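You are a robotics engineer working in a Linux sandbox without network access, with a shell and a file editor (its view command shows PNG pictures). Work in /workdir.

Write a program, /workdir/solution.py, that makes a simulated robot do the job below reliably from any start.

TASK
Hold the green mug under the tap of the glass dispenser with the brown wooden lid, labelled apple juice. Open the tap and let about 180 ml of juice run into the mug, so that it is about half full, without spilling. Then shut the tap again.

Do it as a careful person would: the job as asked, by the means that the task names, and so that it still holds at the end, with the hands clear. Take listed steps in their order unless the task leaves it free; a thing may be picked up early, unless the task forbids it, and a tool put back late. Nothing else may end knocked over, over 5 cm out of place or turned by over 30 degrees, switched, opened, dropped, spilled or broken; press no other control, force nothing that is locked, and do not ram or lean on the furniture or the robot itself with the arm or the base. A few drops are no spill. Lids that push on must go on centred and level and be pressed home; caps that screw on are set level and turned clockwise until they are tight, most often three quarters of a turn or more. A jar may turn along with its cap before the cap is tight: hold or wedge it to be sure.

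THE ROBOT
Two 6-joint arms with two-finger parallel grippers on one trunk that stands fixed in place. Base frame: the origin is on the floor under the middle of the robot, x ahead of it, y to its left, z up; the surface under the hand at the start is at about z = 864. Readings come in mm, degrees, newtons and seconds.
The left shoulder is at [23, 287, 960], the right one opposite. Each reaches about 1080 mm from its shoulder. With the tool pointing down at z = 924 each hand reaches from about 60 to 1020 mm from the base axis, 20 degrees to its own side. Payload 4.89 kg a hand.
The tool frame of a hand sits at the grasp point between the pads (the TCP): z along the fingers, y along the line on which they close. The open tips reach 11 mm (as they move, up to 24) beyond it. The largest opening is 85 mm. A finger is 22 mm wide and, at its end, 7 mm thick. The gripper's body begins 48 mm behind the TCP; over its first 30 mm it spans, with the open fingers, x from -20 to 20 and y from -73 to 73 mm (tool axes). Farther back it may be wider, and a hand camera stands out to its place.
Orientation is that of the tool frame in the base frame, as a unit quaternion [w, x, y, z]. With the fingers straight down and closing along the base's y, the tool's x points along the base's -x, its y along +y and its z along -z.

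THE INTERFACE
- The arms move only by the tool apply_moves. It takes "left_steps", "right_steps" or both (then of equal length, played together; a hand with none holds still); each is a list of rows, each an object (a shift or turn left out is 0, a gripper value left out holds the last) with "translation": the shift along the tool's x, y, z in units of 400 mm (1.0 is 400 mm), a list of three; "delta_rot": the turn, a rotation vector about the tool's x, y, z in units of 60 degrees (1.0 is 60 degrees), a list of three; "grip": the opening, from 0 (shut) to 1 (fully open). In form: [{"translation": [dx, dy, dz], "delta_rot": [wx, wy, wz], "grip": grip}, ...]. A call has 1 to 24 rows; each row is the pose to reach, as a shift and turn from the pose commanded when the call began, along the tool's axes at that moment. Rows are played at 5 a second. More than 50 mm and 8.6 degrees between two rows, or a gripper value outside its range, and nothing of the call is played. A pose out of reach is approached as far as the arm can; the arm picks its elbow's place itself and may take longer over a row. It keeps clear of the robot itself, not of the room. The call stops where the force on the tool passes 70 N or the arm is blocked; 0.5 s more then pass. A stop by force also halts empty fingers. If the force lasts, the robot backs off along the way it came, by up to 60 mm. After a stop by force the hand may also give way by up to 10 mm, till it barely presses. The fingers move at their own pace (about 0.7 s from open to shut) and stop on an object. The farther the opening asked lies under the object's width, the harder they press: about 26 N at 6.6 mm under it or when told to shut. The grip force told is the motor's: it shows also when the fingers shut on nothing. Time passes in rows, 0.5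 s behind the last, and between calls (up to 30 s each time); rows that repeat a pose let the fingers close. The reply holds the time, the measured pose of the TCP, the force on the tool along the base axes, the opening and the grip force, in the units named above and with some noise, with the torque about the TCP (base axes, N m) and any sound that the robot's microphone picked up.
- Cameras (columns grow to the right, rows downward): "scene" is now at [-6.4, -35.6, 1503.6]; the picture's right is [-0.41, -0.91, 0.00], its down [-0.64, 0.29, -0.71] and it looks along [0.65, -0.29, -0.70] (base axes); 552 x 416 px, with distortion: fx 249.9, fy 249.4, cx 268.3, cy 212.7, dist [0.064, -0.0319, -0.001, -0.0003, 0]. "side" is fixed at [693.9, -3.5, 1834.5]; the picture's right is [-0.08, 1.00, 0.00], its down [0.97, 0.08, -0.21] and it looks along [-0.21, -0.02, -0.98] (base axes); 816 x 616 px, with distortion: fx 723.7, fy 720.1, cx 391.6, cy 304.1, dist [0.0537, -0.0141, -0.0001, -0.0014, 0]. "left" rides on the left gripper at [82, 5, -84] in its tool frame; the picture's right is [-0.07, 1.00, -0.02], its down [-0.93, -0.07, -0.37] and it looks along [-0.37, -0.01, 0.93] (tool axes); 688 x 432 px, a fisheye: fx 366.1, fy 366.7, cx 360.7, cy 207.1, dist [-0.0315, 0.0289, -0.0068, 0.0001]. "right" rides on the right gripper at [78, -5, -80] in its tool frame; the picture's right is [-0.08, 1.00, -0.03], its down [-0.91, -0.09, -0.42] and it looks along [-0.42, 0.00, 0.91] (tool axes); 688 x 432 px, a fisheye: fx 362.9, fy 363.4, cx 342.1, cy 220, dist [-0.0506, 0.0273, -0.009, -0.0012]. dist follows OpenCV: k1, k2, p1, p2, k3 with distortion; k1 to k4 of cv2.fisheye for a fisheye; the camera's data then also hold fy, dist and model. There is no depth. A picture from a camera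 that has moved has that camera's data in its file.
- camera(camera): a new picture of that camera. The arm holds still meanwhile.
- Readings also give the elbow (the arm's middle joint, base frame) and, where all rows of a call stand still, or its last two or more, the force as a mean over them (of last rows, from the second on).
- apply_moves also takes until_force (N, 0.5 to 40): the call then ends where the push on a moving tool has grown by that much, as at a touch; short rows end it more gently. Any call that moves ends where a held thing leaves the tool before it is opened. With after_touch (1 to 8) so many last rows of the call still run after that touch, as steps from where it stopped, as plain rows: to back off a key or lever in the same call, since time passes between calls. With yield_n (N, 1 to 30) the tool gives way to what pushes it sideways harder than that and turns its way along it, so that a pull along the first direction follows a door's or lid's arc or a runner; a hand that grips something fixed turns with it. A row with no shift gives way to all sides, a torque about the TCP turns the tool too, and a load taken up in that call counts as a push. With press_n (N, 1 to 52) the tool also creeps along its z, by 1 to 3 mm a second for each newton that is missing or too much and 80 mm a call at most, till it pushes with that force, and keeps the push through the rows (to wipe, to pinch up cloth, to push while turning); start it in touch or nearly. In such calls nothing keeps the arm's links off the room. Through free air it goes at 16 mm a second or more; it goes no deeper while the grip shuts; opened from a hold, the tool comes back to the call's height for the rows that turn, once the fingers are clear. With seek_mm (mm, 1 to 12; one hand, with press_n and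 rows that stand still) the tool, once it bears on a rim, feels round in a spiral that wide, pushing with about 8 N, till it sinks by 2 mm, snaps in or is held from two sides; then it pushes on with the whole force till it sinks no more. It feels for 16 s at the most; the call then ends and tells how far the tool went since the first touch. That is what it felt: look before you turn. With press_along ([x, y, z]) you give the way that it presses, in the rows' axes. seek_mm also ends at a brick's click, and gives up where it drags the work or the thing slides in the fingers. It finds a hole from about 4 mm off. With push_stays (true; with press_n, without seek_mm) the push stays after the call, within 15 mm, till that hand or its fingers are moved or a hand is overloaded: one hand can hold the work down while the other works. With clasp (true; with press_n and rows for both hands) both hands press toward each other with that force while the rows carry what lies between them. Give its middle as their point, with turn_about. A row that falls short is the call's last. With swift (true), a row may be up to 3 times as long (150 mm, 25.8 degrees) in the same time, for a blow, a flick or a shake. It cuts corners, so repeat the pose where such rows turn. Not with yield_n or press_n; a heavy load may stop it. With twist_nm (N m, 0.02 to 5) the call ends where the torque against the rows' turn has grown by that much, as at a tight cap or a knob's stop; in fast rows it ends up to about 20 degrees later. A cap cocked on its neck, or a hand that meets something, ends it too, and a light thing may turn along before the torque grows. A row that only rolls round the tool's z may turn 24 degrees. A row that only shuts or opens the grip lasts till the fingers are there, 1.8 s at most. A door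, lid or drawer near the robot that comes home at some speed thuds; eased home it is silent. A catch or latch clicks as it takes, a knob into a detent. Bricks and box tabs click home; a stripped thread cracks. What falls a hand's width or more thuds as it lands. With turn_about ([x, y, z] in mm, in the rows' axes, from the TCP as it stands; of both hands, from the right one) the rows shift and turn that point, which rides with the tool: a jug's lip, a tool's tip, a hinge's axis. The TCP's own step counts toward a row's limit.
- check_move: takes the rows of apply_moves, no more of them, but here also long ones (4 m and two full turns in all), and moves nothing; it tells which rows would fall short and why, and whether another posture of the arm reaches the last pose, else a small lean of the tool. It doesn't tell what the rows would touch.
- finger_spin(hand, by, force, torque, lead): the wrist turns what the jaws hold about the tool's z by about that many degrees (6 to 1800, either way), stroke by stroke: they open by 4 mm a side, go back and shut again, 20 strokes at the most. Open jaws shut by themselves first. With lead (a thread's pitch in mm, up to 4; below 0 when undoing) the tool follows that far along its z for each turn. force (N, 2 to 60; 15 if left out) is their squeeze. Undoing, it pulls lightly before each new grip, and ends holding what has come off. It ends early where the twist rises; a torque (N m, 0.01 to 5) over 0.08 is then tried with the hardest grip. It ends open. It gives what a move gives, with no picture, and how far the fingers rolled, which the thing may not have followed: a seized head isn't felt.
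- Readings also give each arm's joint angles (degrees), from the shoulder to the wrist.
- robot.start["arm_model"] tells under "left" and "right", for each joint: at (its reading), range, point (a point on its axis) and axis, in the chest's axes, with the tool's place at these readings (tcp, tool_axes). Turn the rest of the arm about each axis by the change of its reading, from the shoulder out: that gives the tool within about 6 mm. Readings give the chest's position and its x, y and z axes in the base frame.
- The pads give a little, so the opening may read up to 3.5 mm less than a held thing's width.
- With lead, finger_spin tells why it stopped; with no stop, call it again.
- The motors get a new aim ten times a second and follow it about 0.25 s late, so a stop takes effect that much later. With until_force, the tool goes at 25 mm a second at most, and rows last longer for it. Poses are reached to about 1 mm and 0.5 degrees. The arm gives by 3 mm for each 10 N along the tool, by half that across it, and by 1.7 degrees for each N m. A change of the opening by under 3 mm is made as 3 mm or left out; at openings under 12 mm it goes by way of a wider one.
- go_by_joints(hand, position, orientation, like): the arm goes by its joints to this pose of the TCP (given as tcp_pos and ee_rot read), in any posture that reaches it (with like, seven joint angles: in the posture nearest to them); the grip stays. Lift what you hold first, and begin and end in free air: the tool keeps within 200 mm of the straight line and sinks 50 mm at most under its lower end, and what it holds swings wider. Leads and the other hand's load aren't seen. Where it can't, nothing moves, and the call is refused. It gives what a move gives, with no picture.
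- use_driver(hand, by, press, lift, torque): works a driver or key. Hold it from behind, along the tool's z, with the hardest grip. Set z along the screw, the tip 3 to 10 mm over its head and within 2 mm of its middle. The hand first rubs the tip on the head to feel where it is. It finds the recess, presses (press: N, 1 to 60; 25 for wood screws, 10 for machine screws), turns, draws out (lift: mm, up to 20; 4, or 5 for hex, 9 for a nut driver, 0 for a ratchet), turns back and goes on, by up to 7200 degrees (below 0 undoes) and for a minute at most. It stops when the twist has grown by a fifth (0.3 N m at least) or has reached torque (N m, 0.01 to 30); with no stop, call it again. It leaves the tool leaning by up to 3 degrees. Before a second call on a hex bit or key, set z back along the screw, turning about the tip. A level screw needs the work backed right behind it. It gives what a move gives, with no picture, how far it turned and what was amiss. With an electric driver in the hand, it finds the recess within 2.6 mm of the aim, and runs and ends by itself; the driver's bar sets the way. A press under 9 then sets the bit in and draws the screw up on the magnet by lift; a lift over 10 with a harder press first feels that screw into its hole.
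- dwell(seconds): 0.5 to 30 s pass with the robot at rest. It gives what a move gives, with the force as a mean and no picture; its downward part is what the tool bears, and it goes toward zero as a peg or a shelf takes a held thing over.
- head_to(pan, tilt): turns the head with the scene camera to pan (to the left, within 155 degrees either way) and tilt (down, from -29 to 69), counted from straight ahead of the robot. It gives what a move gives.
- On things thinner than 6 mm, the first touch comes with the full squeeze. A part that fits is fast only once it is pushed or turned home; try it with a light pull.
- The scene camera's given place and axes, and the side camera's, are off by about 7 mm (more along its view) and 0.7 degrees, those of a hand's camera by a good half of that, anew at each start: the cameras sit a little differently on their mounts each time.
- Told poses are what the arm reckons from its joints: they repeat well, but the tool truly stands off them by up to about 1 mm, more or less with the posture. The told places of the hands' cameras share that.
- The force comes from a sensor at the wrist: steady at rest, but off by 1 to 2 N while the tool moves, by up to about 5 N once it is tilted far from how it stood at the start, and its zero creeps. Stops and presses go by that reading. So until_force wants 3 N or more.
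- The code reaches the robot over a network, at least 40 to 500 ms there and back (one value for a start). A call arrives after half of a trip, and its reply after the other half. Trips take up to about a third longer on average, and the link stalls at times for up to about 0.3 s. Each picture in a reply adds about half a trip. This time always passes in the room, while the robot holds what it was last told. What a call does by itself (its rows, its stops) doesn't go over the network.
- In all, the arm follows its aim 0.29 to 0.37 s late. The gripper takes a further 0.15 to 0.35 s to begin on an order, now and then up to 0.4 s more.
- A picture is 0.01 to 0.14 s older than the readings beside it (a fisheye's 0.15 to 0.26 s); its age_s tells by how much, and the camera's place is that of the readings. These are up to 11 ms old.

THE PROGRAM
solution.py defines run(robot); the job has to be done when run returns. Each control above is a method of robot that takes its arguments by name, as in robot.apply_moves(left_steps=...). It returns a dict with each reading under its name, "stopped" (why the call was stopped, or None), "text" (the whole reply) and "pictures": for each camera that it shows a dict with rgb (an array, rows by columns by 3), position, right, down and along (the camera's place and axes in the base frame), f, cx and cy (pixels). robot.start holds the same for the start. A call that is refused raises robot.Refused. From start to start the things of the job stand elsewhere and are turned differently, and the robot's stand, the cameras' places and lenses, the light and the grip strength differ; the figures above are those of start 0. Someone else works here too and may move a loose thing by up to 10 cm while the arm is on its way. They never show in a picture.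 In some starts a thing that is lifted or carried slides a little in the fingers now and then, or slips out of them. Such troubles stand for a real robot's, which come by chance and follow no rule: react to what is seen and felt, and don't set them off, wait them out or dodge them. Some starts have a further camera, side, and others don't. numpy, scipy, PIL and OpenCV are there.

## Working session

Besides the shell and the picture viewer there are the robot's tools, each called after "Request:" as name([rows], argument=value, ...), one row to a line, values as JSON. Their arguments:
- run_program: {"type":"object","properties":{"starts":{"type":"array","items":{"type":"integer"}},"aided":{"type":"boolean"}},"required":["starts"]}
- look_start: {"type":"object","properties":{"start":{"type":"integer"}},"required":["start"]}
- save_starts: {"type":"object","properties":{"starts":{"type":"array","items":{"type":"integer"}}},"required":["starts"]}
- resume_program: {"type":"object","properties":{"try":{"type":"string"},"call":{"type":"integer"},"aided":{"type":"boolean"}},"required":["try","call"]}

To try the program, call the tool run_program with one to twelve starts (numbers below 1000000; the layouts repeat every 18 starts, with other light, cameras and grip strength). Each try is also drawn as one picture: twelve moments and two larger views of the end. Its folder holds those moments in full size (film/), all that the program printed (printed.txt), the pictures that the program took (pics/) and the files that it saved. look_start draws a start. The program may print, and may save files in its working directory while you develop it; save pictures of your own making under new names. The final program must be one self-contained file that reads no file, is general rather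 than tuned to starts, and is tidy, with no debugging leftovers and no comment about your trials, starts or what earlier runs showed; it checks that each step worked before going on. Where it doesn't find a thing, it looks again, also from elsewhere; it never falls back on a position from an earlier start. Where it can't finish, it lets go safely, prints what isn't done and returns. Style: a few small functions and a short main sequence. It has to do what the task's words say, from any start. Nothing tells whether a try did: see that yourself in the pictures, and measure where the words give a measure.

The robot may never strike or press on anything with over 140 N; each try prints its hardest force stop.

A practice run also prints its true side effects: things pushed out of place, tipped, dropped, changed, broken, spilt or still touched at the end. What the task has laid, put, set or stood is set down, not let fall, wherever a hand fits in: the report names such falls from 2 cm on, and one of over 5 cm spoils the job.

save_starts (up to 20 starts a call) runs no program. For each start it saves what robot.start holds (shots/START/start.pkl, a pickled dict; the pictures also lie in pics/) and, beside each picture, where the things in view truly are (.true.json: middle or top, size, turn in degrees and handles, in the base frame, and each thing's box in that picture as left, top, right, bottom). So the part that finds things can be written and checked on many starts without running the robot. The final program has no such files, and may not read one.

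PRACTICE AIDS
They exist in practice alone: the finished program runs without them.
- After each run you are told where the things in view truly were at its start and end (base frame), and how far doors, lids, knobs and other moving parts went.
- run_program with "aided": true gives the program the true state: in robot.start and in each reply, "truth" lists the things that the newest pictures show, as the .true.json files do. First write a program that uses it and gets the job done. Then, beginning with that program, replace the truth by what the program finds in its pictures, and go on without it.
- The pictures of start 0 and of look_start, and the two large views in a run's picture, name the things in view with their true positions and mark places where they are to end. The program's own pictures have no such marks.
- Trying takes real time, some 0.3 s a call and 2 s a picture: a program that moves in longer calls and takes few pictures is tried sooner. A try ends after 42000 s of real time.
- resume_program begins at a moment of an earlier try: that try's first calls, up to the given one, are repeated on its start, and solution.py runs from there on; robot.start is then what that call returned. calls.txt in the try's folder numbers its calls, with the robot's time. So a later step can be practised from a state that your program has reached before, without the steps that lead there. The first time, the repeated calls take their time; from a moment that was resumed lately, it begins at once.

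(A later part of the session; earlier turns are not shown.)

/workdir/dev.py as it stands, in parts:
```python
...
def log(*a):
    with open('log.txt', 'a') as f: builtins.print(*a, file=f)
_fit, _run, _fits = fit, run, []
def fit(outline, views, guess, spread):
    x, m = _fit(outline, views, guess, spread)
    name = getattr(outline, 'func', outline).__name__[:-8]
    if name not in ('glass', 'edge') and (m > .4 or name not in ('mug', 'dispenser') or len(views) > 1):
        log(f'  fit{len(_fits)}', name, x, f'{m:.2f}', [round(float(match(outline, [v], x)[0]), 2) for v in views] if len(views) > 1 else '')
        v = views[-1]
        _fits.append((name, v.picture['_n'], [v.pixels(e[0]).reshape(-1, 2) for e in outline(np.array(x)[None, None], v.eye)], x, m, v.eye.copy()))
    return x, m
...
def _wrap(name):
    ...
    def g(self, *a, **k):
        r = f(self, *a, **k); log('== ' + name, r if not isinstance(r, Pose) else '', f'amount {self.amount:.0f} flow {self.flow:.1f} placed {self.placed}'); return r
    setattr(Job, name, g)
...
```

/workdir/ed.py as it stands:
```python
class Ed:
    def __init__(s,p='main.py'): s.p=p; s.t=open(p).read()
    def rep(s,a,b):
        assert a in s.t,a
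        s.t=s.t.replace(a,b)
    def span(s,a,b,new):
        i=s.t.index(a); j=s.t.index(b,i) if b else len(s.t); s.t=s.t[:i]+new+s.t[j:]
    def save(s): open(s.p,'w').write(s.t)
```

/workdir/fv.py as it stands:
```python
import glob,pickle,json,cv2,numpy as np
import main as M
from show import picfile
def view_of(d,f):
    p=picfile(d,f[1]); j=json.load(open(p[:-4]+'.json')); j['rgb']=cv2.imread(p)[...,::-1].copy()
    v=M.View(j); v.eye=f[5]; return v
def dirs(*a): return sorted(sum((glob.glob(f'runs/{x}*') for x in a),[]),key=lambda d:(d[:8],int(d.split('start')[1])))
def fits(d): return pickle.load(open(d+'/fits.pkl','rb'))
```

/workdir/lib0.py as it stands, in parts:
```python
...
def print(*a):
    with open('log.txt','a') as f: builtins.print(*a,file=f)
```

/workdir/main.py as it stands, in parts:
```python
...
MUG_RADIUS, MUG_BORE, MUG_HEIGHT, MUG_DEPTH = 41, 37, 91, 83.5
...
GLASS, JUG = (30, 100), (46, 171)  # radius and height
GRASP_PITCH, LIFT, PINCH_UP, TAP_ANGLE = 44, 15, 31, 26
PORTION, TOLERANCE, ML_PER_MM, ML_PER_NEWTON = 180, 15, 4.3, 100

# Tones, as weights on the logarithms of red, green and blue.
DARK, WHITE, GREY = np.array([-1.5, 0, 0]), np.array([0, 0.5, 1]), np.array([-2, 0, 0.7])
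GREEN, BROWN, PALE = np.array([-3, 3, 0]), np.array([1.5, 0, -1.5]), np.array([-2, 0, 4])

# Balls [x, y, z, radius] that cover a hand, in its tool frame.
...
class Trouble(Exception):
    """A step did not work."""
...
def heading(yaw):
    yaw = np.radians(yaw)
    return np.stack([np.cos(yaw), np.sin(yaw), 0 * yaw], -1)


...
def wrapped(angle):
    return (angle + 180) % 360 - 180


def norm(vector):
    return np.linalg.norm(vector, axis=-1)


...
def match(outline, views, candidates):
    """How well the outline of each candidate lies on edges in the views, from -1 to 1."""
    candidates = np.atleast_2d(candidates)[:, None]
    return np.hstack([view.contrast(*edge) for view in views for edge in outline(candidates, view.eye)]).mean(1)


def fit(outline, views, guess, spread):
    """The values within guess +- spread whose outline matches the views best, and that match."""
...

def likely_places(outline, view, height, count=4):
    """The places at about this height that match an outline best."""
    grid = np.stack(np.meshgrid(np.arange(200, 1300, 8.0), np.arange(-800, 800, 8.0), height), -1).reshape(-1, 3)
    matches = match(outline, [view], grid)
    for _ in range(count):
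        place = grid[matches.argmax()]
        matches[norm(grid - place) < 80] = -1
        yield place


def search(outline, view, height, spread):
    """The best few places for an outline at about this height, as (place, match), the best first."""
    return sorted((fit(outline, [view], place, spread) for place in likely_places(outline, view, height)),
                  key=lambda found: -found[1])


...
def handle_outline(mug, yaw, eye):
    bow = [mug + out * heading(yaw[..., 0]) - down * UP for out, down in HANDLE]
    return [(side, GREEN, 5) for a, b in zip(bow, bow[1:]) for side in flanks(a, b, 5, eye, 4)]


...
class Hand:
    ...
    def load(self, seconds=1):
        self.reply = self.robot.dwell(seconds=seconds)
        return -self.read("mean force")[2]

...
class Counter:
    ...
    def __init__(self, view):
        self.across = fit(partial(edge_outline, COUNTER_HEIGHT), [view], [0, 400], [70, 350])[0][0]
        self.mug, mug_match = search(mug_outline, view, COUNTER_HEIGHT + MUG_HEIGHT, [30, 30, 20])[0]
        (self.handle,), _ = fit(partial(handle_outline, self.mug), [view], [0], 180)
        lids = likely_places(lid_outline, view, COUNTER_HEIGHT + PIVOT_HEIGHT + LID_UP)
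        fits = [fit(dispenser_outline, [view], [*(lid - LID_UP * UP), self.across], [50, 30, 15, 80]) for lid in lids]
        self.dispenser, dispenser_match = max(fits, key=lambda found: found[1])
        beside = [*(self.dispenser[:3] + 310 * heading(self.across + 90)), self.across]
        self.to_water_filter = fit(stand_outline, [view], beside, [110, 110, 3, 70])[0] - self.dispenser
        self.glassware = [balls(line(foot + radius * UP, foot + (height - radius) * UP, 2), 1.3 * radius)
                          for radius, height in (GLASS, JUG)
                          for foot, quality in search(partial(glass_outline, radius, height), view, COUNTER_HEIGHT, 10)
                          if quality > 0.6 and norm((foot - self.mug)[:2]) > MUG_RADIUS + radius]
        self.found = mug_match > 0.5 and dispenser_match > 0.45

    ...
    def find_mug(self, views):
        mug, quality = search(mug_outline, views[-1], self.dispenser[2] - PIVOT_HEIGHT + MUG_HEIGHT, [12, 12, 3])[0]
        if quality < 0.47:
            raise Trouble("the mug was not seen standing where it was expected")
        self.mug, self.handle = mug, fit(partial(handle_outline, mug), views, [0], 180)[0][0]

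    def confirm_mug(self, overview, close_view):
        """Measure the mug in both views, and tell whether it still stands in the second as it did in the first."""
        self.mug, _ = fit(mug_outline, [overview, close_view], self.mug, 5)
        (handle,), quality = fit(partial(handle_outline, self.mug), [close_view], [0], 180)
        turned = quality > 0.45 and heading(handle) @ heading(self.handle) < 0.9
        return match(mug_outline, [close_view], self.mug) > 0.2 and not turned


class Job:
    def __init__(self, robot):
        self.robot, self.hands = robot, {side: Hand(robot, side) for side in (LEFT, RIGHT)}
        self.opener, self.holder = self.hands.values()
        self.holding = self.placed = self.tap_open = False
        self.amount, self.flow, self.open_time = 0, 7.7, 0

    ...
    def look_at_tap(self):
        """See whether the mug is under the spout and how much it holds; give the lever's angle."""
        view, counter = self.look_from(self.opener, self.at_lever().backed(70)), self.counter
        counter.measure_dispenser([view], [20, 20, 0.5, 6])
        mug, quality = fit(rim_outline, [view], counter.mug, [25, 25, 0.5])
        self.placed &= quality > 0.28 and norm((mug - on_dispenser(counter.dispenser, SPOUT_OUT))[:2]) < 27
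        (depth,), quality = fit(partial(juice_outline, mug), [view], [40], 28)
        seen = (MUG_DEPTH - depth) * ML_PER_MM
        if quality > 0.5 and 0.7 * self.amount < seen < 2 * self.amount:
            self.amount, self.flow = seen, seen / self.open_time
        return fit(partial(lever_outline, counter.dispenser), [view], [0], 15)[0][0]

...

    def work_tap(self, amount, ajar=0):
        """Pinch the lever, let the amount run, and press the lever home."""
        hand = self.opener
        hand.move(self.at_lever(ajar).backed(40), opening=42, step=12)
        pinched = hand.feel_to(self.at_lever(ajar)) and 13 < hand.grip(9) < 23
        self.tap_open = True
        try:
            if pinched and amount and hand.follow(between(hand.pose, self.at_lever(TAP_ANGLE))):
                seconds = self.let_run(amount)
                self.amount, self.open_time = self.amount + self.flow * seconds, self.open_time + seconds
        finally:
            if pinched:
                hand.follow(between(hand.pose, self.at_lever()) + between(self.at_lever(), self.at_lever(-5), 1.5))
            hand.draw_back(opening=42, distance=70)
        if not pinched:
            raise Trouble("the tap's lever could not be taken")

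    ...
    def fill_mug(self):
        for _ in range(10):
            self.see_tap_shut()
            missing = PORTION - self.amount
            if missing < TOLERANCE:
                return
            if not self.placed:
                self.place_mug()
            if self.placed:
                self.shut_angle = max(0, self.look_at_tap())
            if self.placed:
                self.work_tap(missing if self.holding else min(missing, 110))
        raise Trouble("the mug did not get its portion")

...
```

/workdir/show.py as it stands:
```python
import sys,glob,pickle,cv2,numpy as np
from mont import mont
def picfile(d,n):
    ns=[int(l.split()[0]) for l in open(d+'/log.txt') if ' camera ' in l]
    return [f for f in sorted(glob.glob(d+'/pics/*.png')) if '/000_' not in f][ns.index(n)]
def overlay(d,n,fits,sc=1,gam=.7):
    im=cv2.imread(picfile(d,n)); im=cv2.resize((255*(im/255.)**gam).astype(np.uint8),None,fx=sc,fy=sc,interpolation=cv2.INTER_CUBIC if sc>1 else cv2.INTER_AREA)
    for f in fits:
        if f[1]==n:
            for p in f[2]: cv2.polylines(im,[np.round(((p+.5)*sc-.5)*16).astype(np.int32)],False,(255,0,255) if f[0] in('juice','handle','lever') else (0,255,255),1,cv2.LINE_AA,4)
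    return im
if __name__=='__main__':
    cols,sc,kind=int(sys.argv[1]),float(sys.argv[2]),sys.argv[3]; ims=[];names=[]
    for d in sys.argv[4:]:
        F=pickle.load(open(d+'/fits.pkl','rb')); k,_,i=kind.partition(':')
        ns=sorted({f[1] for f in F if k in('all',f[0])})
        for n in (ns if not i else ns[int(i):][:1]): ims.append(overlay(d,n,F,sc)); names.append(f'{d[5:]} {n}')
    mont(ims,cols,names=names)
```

View /workdir/pics/m.png

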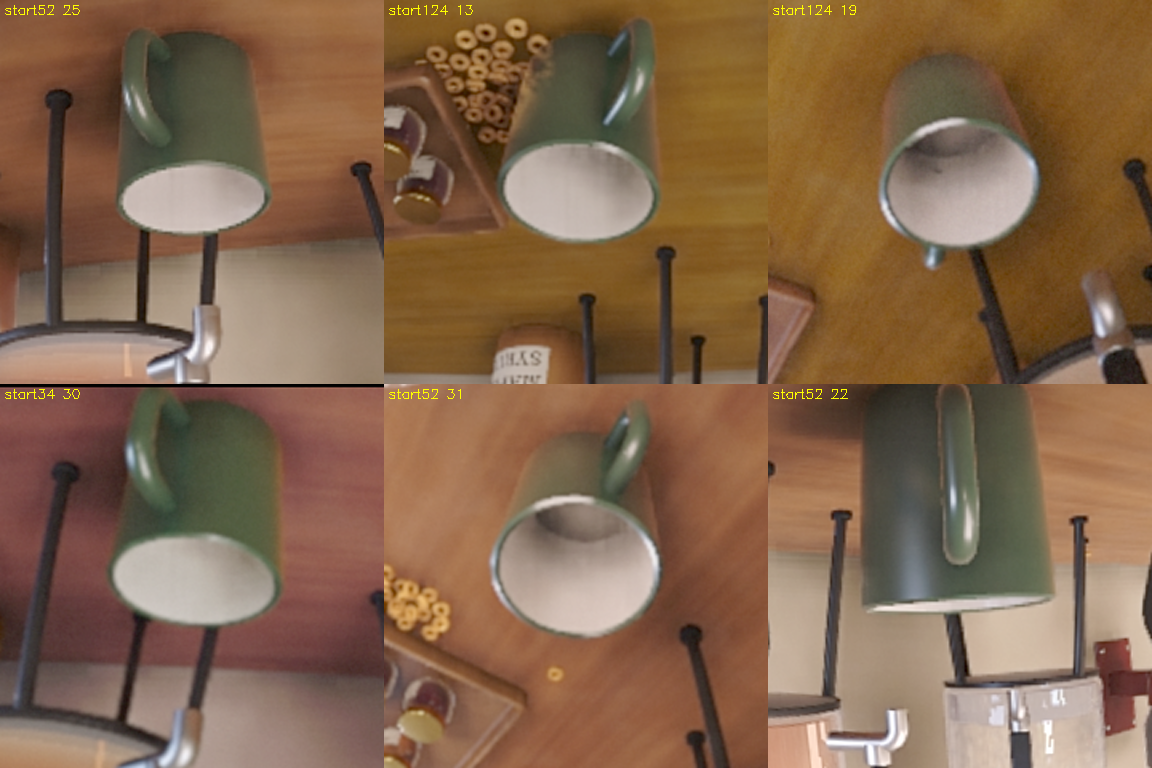

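```bash
cd /workdir && cat > t17.py <<'E'
from fv import *
from main import *
import re
def cases(*a):
    for d in dirs(*a):
        F=fits(d); T=None
        for l in open(d+'/log.txt'):
            if 'TRUE mug' in l: T=l.split(']')[1].split()
            m=re.match(r'  fit(\d+) handle',l)
            if m and T and T[1]=='0':
                i=int(m[1]); 
                if F[i-1][0]!='mug' or F[i-1][1]!=F[i][1]: continue
                mug=max([f for f in F[:i] if f[0]=='mug' and f[1]==F[i][1]],key=lambda f:f[4]); v=view_of(d,F[i]); dist=norm(v.eye-mug[3])
                if mug[4]>.45: yield d[5:],i,v,mug[3],float(T[0]),'head' if dist>450 else 'close' if v.eye[2]-mug[3][2]<70 else 'over'
def visible(curve,mug,eye):
    rays=curve+np.linspace(0,100,11)[:,None,None,None]*(eye-curve)/norm(eye-curve)[...,None]-mug
    hidden=((norm(rays[...,:2])<MUG_RADIUS+3)&(rays[...,2]<3))[1:].any(0)
    return np.where(hidden[...,None],np.nan,curve)
def variant(tones,mask):
    def o(mug,yaw,eye):
        return [((visible(c,mug,eye) if mask else c),t,w) for c,_,_ in handle_outline(mug,yaw,eye) for t,w in tones]
    return o
V={'old':variant([(GREEN,5)],0),'mask':variant([(GREEN,5)],1),'g+1':variant([(np.array([-3,4,0]),5)],1),'g+2':variant([(np.array([-3,4,1]),5)],1),'6g':variant([(np.array([-5,6,.5]),4)],1),'two':variant([(GREEN,5),(np.array([-1,1,2]),4)],1)}
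if __name__=='__main__':
  Y=np.arange(-180,180,1.)[:,None]; R={}
  for d,i,v,mug,t,k in cases('013','014','019'):
    row=[]
    for n,o in V.items():
        m=match(partial(o,mug),[v],Y); e=abs(wrapped(Y[:,0]-t)); row.append((m[e<6].max(),m[e>12].max()))
    R.setdefault(k,[]).append(row)
    if k=='over' and min(a-b for a,b in row)<.17: print(d,i,*[f'{a:.2f}/{b:.2f}' for a,b in row])
  print(*V)
  for k,r in R.items(): r=np.array(r); print(k,len(r),(r[...,0]>r[...,1]).sum(0),np.round(np.percentile(r[...,0]-r[...,1],10,axis=0),2),'max false',r[...,1].max(0).round(2))
E
python3 t17.py
```

```text
013_start15 10 0.69/0.21 0.36/0.15 0.36/0.28 0.36/0.33 0.39/0.33 0.32/0.21
013_start15 16 0.47/0.08 0.28/0.09 0.29/0.13 0.29/0.19 0.31/0.15 0.26/0.09
014_start2 11 0.61/0.22 0.51/0.22 0.52/0.35 0.48/0.36 0.59/0.38 0.36/0.21
014_start2 17 0.43/0.33 0.43/0.20 0.55/0.18 0.58/0.18 0.57/0.22 0.49/0.15
014_start5 12 0.57/0.11 0.44/0.11 0.34/0.19 0.32/0.23 0.45/0.28 0.32/0.19
014_start8 14 0.64/0.23 0.47/0.23 0.43/0.33 0.35/0.34 0.50/0.33 0.33/0.21
014_start9 10 0.48/0.12 0.33/0.10 0.33/0.21 0.34/0.27 0.40/0.25 0.25/0.16
014_start10 10 0.53/0.20 0.42/0.18 0.43/0.32 0.46/0.40 0.52/0.40 0.38/0.26
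014_start17 13 0.57/0.15 0.34/0.15 0.34/0.19 0.34/0.22 0.40/0.24 0.30/0.16
019_start2 13 0.67/0.17 0.31/0.17 0.32/0.31 0.33/0.31 0.34/0.37 0.28/0.19
019_start15 12 0.66/0.23 0.35/0.15 0.36/0.28 0.38/0.33 0.39/0.33 0.34/0.20
019_start34 30 0.40/0.36 0.40/0.20 0.57/0.15 0.65/0.09 0.65/0.20 0.47/0.05
019_start52 25 0.41/0.30 0.41/0.09 0.63/0.08 0.73/0.11 0.74/0.09 0.51/0.06
019_start52 65 0.41/0.30 0.41/0.08 0.63/0.07 0.73/0.08 0.74/0.08 0.50/0.06
019_start124 13 0.45/0.29 0.45/0.11 0.60/0.21 0.68/0.29 0.71/0.24 0.53/0.16
019_start124 19 0.31/0.24 0.11/0.09 0.11/0.09 0.12/0.13 0.12/0.14 0.11/0.09
old mask g+1 g+2 6g two
over 49 [49 49 49 48 47 49] [0.15 0.2  0.1  0.06 0.14 0.12] max false [0.39 0.26 0.35 0.4  0.4  0.26]
close 41 [20 20 27 29 29 26] [-0.27 -0.27 -0.13 -0.17 -0.16 -0.14] max false [0.32 0.32 0.34 0.41 0.39 0.27]
head 8 [3 3 7 6 6 6] [-0.22 -0.09 -0.03 -0.11 -0.06 -0.04] max false [0.33 0.26 0.3  0.4  0.4  0.28]
```

```bash
cd /workdir && sed -i "s/^V=.*/V={'old':variant([(GREEN,5)],0),'g.3':variant([(np.array([-3,3.3,0]),5)],0),'g.6':variant([(np.array([-3,3.6,0]),5)],0),'5g':variant([(np.array([-5,5.7,0]),5)],0),'gw':variant([(2*GREEN+WHITE\/2,5)],0),'gwm':variant([(2*GREEN+WHITE\/2,5)],1)}/" t17.py && python3 t17.py
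```

```text
013_start15 10 0.69/0.21 0.72/0.20 0.73/0.24 0.79/0.29 0.81/0.30 0.40/0.30
013_start15 16 0.47/0.08 0.49/0.09 0.51/0.10 0.55/0.12 0.56/0.14 0.31/0.14
014_start2 17 0.43/0.33 0.49/0.30 0.52/0.26 0.54/0.35 0.54/0.37 0.54/0.24
014_start10 10 0.53/0.20 0.53/0.26 0.53/0.30 0.63/0.38 0.66/0.40 0.52/0.37
014_start17 13 0.57/0.15 0.59/0.17 0.60/0.18 0.70/0.24 0.74/0.27 0.44/0.27
019_start2 13 0.67/0.17 0.70/0.23 0.71/0.27 0.76/0.32 0.77/0.31 0.34/0.31
019_start15 12 0.66/0.23 0.69/0.18 0.70/0.23 0.76/0.27 0.78/0.27 0.40/0.27
019_start34 30 0.40/0.36 0.46/0.36 0.51/0.36 0.59/0.42 0.62/0.43 0.62/0.27
019_start52 25 0.41/0.30 0.49/0.31 0.56/0.32 0.65/0.37 0.67/0.38 0.67/0.10
019_start52 65 0.41/0.30 0.49/0.31 0.55/0.32 0.64/0.37 0.67/0.38 0.67/0.09
019_start124 13 0.45/0.29 0.51/0.28 0.56/0.27 0.64/0.34 0.67/0.36 0.67/0.21
019_start124 19 0.31/0.24 0.33/0.20 0.35/0.16 0.40/0.26 0.43/0.32 0.12/0.17
old g.3 g.6 5g gw gwm
over 49 [49 49 49 49 49 48] [0.15 0.22 0.24 0.28 0.28 0.16] max false [0.39 0.38 0.36 0.48 0.53 0.37]
close 41 [20 21 21 21 21 20] [-0.27 -0.2  -0.15 -0.22 -0.24 -0.24] max false [0.32 0.31 0.31 0.38 0.4  0.4 ]
head 8 [3 3 4 5 6 7] [-0.22 -0.16 -0.05 -0.07 -0.02 -0.  ] max false [0.33 0.34 0.34 0.42 0.47 0.37]
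```

```bash
cd /workdir && cat > e9.py <<'E'
from ed import Ed
e=Ed()
e.rep('''GREEN, BROWN, PALE = np.array([-3, 3, 0]), np.array([1.5, 0, -1.5]), np.array([-2, 0, 4])
''','''GREEN, LIGHT_GREEN = np.array([-3, 3, 0]), np.array([-3, 3.6, 0])
BROWN, PALE = np.array([1.5, 0, -1.5]), np.array([-2, 0, 4])
''')
e.rep('''def likely_places(''','''def scan(outline, views, low, high):
    """The single value from low to high whose outline matches the views best, and that match."""
    values = np.linspace(low, high, 721)
    matches = match(outline, views, values[:, None])
    return values[matches.argmax()], matches.max()


def likely_places(''')
e.rep("[(side, GREEN, 5) for a, b in zip(bow","[(side, LIGHT_GREEN, 5) for a, b in zip(bow")
e.rep("(self.handle,), _ = fit(partial(handle_outline, self.mug), [view], [0], 180)","self.handle, _ = scan(partial(handle_outline, self.mug), [view], -180, 180)")
e.rep("fit(partial(handle_outline, mug), views, [0], 180)[0][0]","scan(partial(handle_outline, mug), views, -180, 180)[0]")
e.rep("(handle,), quality = fit(partial(handle_outline, self.mug), [close_view], [0], 180)","handle, quality = scan(partial(handle_outline, self.mug), [close_view], -180, 180)")
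e.rep("heading(handle) @ heading(self.handle) < 0.9","abs(wrapped(handle - self.handle)) > 25")
e.rep("self.amount, self.flow, self.open_time = 0, 7.7, 0","self.amount = 0")
e.rep("PORTION, TOLERANCE, ML_PER_MM, ML_PER_NEWTON = 180, 15, 4.3, 100","PORTION, TOLERANCE, FULL_FLOW, ML_PER_MM, ML_PER_NEWTON = 180, 15, 7.9, 4.3, 100")
e.span("        (depth,), quality = fit(partial(juice","    def work_tap(",'''        depth, quality = scan(partial(juice_outline, mug), [view], 12, 68)
        seen = (MUG_DEPTH - depth) * ML_PER_MM
        if quality > 0.5 and 0.5 * self.amount < seen < 1.6 * self.amount:
            self.amount = seen
        return scan(partial(lever_outline, counter.dispenser), [view], -15, 30)[0]

    def let_run(self, amount):
        """Wait with the tap open for the amount to run, and give how much did.

        The growing weight of a held mug tells the flow, and a sudden loss of weight that it has slipped.
        """
        opened, flow = self.opener.reply["clock"] - TAP_LAG, FULL_FLOW
        times, weights = [TAP_LAG], [self.weight]
        while (rest := amount / max(flow, FULL_FLOW) - times[-1]) > 2:
            self.weight = self.holder.load(0.5)
            weights.append(self.weight)
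            times.append(self.holder.reply["clock"] - opened)
            if self.holding and weights[-1] < weights[-2] - 1:
                self.placed = False
                return flow * times[-1]
            if self.holding and len(times) > 4:
                flow = np.polyfit(times[1:], weights[1:], 1)[0] * ML_PER_NEWTON
                if flow < 1.5:
                    raise Trouble("the mug got no heavier with the tap open")
        time.sleep(max(rest, 0))
        return flow * (times[-1] + max(rest, 0))

''')
e.rep('''                seconds = self.let_run(amount)
                self.amount, self.open_time = self.amount + self.flow * seconds, self.open_time + seconds
''','''                self.amount += self.let_run(amount)
''')
e.rep("self.work_tap(missing if self.holding else min(missing, 110))","self.work_tap(missing)")
e.rep("GRASP_PITCH, LIFT, PINCH_UP, TAP_ANGLE = 44, 15, 31, 26\n","GRASP_PITCH, LIFT, PINCH_UP, TAP_ANGLE = 44, 15, 31, 26\nFULL_FLOW, TAP_LAG = 7.9, 1.3  # ml a second at that angle, and seconds of it that run while the lever moves\n")
e.rep("PORTION, TOLERANCE, FULL_FLOW, ML_PER_MM, ML_PER_NEWTON = 180, 15, 7.9, 4.3, 100","PORTION, TOLERANCE, ML_PER_MM, ML_PER_NEWTON = 180, 15, 4.3, 100")
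e.save()
d=Ed('dev.py')
d.rep('''    x, m = _fit(outline, views, guess, spread)
''','''    return note(outline, views, *_fit(outline, views, guess, spread))
_scan = scan
def scan(outline, views, a, b):
    x, m = _scan(outline, views, a, b); note(outline, views, np.array([x]), m); return x, m
def note(outline, views, x, m):
''')
d.rep("flow {self.flow:.1f} placed","flow - placed")
d.save()
E
python3 e9.py; for d in runs/01[3-9]_*; do [ -f $d/log.txt ] && python3 - $d <<'E'
import sys,re,numpy as np
d=sys.argv[1]; P=[]
for l in open(d+'/log.txt'):
    if 'TRUE mug' in l:
        v=[float(x) for x in re.findall(r'-?\d+\.?\d*',l)]
        if not P or np.hypot(v[0]-P[-1][0],v[1]-P[-1][1])>3: P.append(v)
    if re.search(r' [LR] \d+ 5 \[',l): break
if len(P)>1: print(d,P[:3])
E
done
```

```text
runs/013_start15 [[418.7, 153.6, 952.0, -29.0, 0.0], [470.6, 139.4, 952.0, -28.0, 0.0]]
runs/014_start0 [[614.9, -42.7, 955.0, -120.0, 0.0], [633.6, -131.7, 955.0, -119.0, 0.0]]
runs/014_start8 [[383.7, -85.4, 958.0, 112.0, 0.0], [395.6, -144.8, 949.0, 92.0, 89.0]]
runs/015_start44 [[383.7, -85.4, 958.0, 112.0, 0.0], [401.2, -157.9, 958.0, 121.0, 0.0]]
runs/016_start106 [[920.6, -18.9, 944.0, -176.0, 0.0], [962.5, 36.2, 944.0, -166.0, 0.0]]
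runs/016_start88 [[920.6, -18.9, 944.0, -176.0, 0.0], [994.8, 39.4, 944.0, -154.0, 0.0]]
runs/017_start16 [[920.6, -18.9, 944.0, -176.0, 0.0], [903.0, 76.3, 944.0, -155.0, 0.0]]
runs/017_start34 [[920.6, -18.9, 944.0, -176.0, 0.0], [993.4, 39.4, 935.0, -165.0, 89.0]]
runs/017_start52 [[920.6, -18.9, 944.0, -176.0, 0.0], [877.3, 12.6, 944.0, -164.0, 0.0]]
runs/019_start11 [[872.5, 110.6, 949.0, 96.0, 0.0], [927.7, 168.7, 949.0, 97.0, 0.0]]
runs/019_start15 [[418.7, 153.6, 952.0, -29.0, 0.0], [360.7, 192.5, 936.0, -115.0, 89.0]]
```

```bash
cd /workdir && cat main.py dev.py > solution.py && python3 -c "import solution" && awk 'length>120' main.py; python3 -c "print([(180+i)%18 for i in range(12)])"
```

```text
[0, 1, 2, 3, 4, 5, 6, 7, 8, 9, 10, 11]
```

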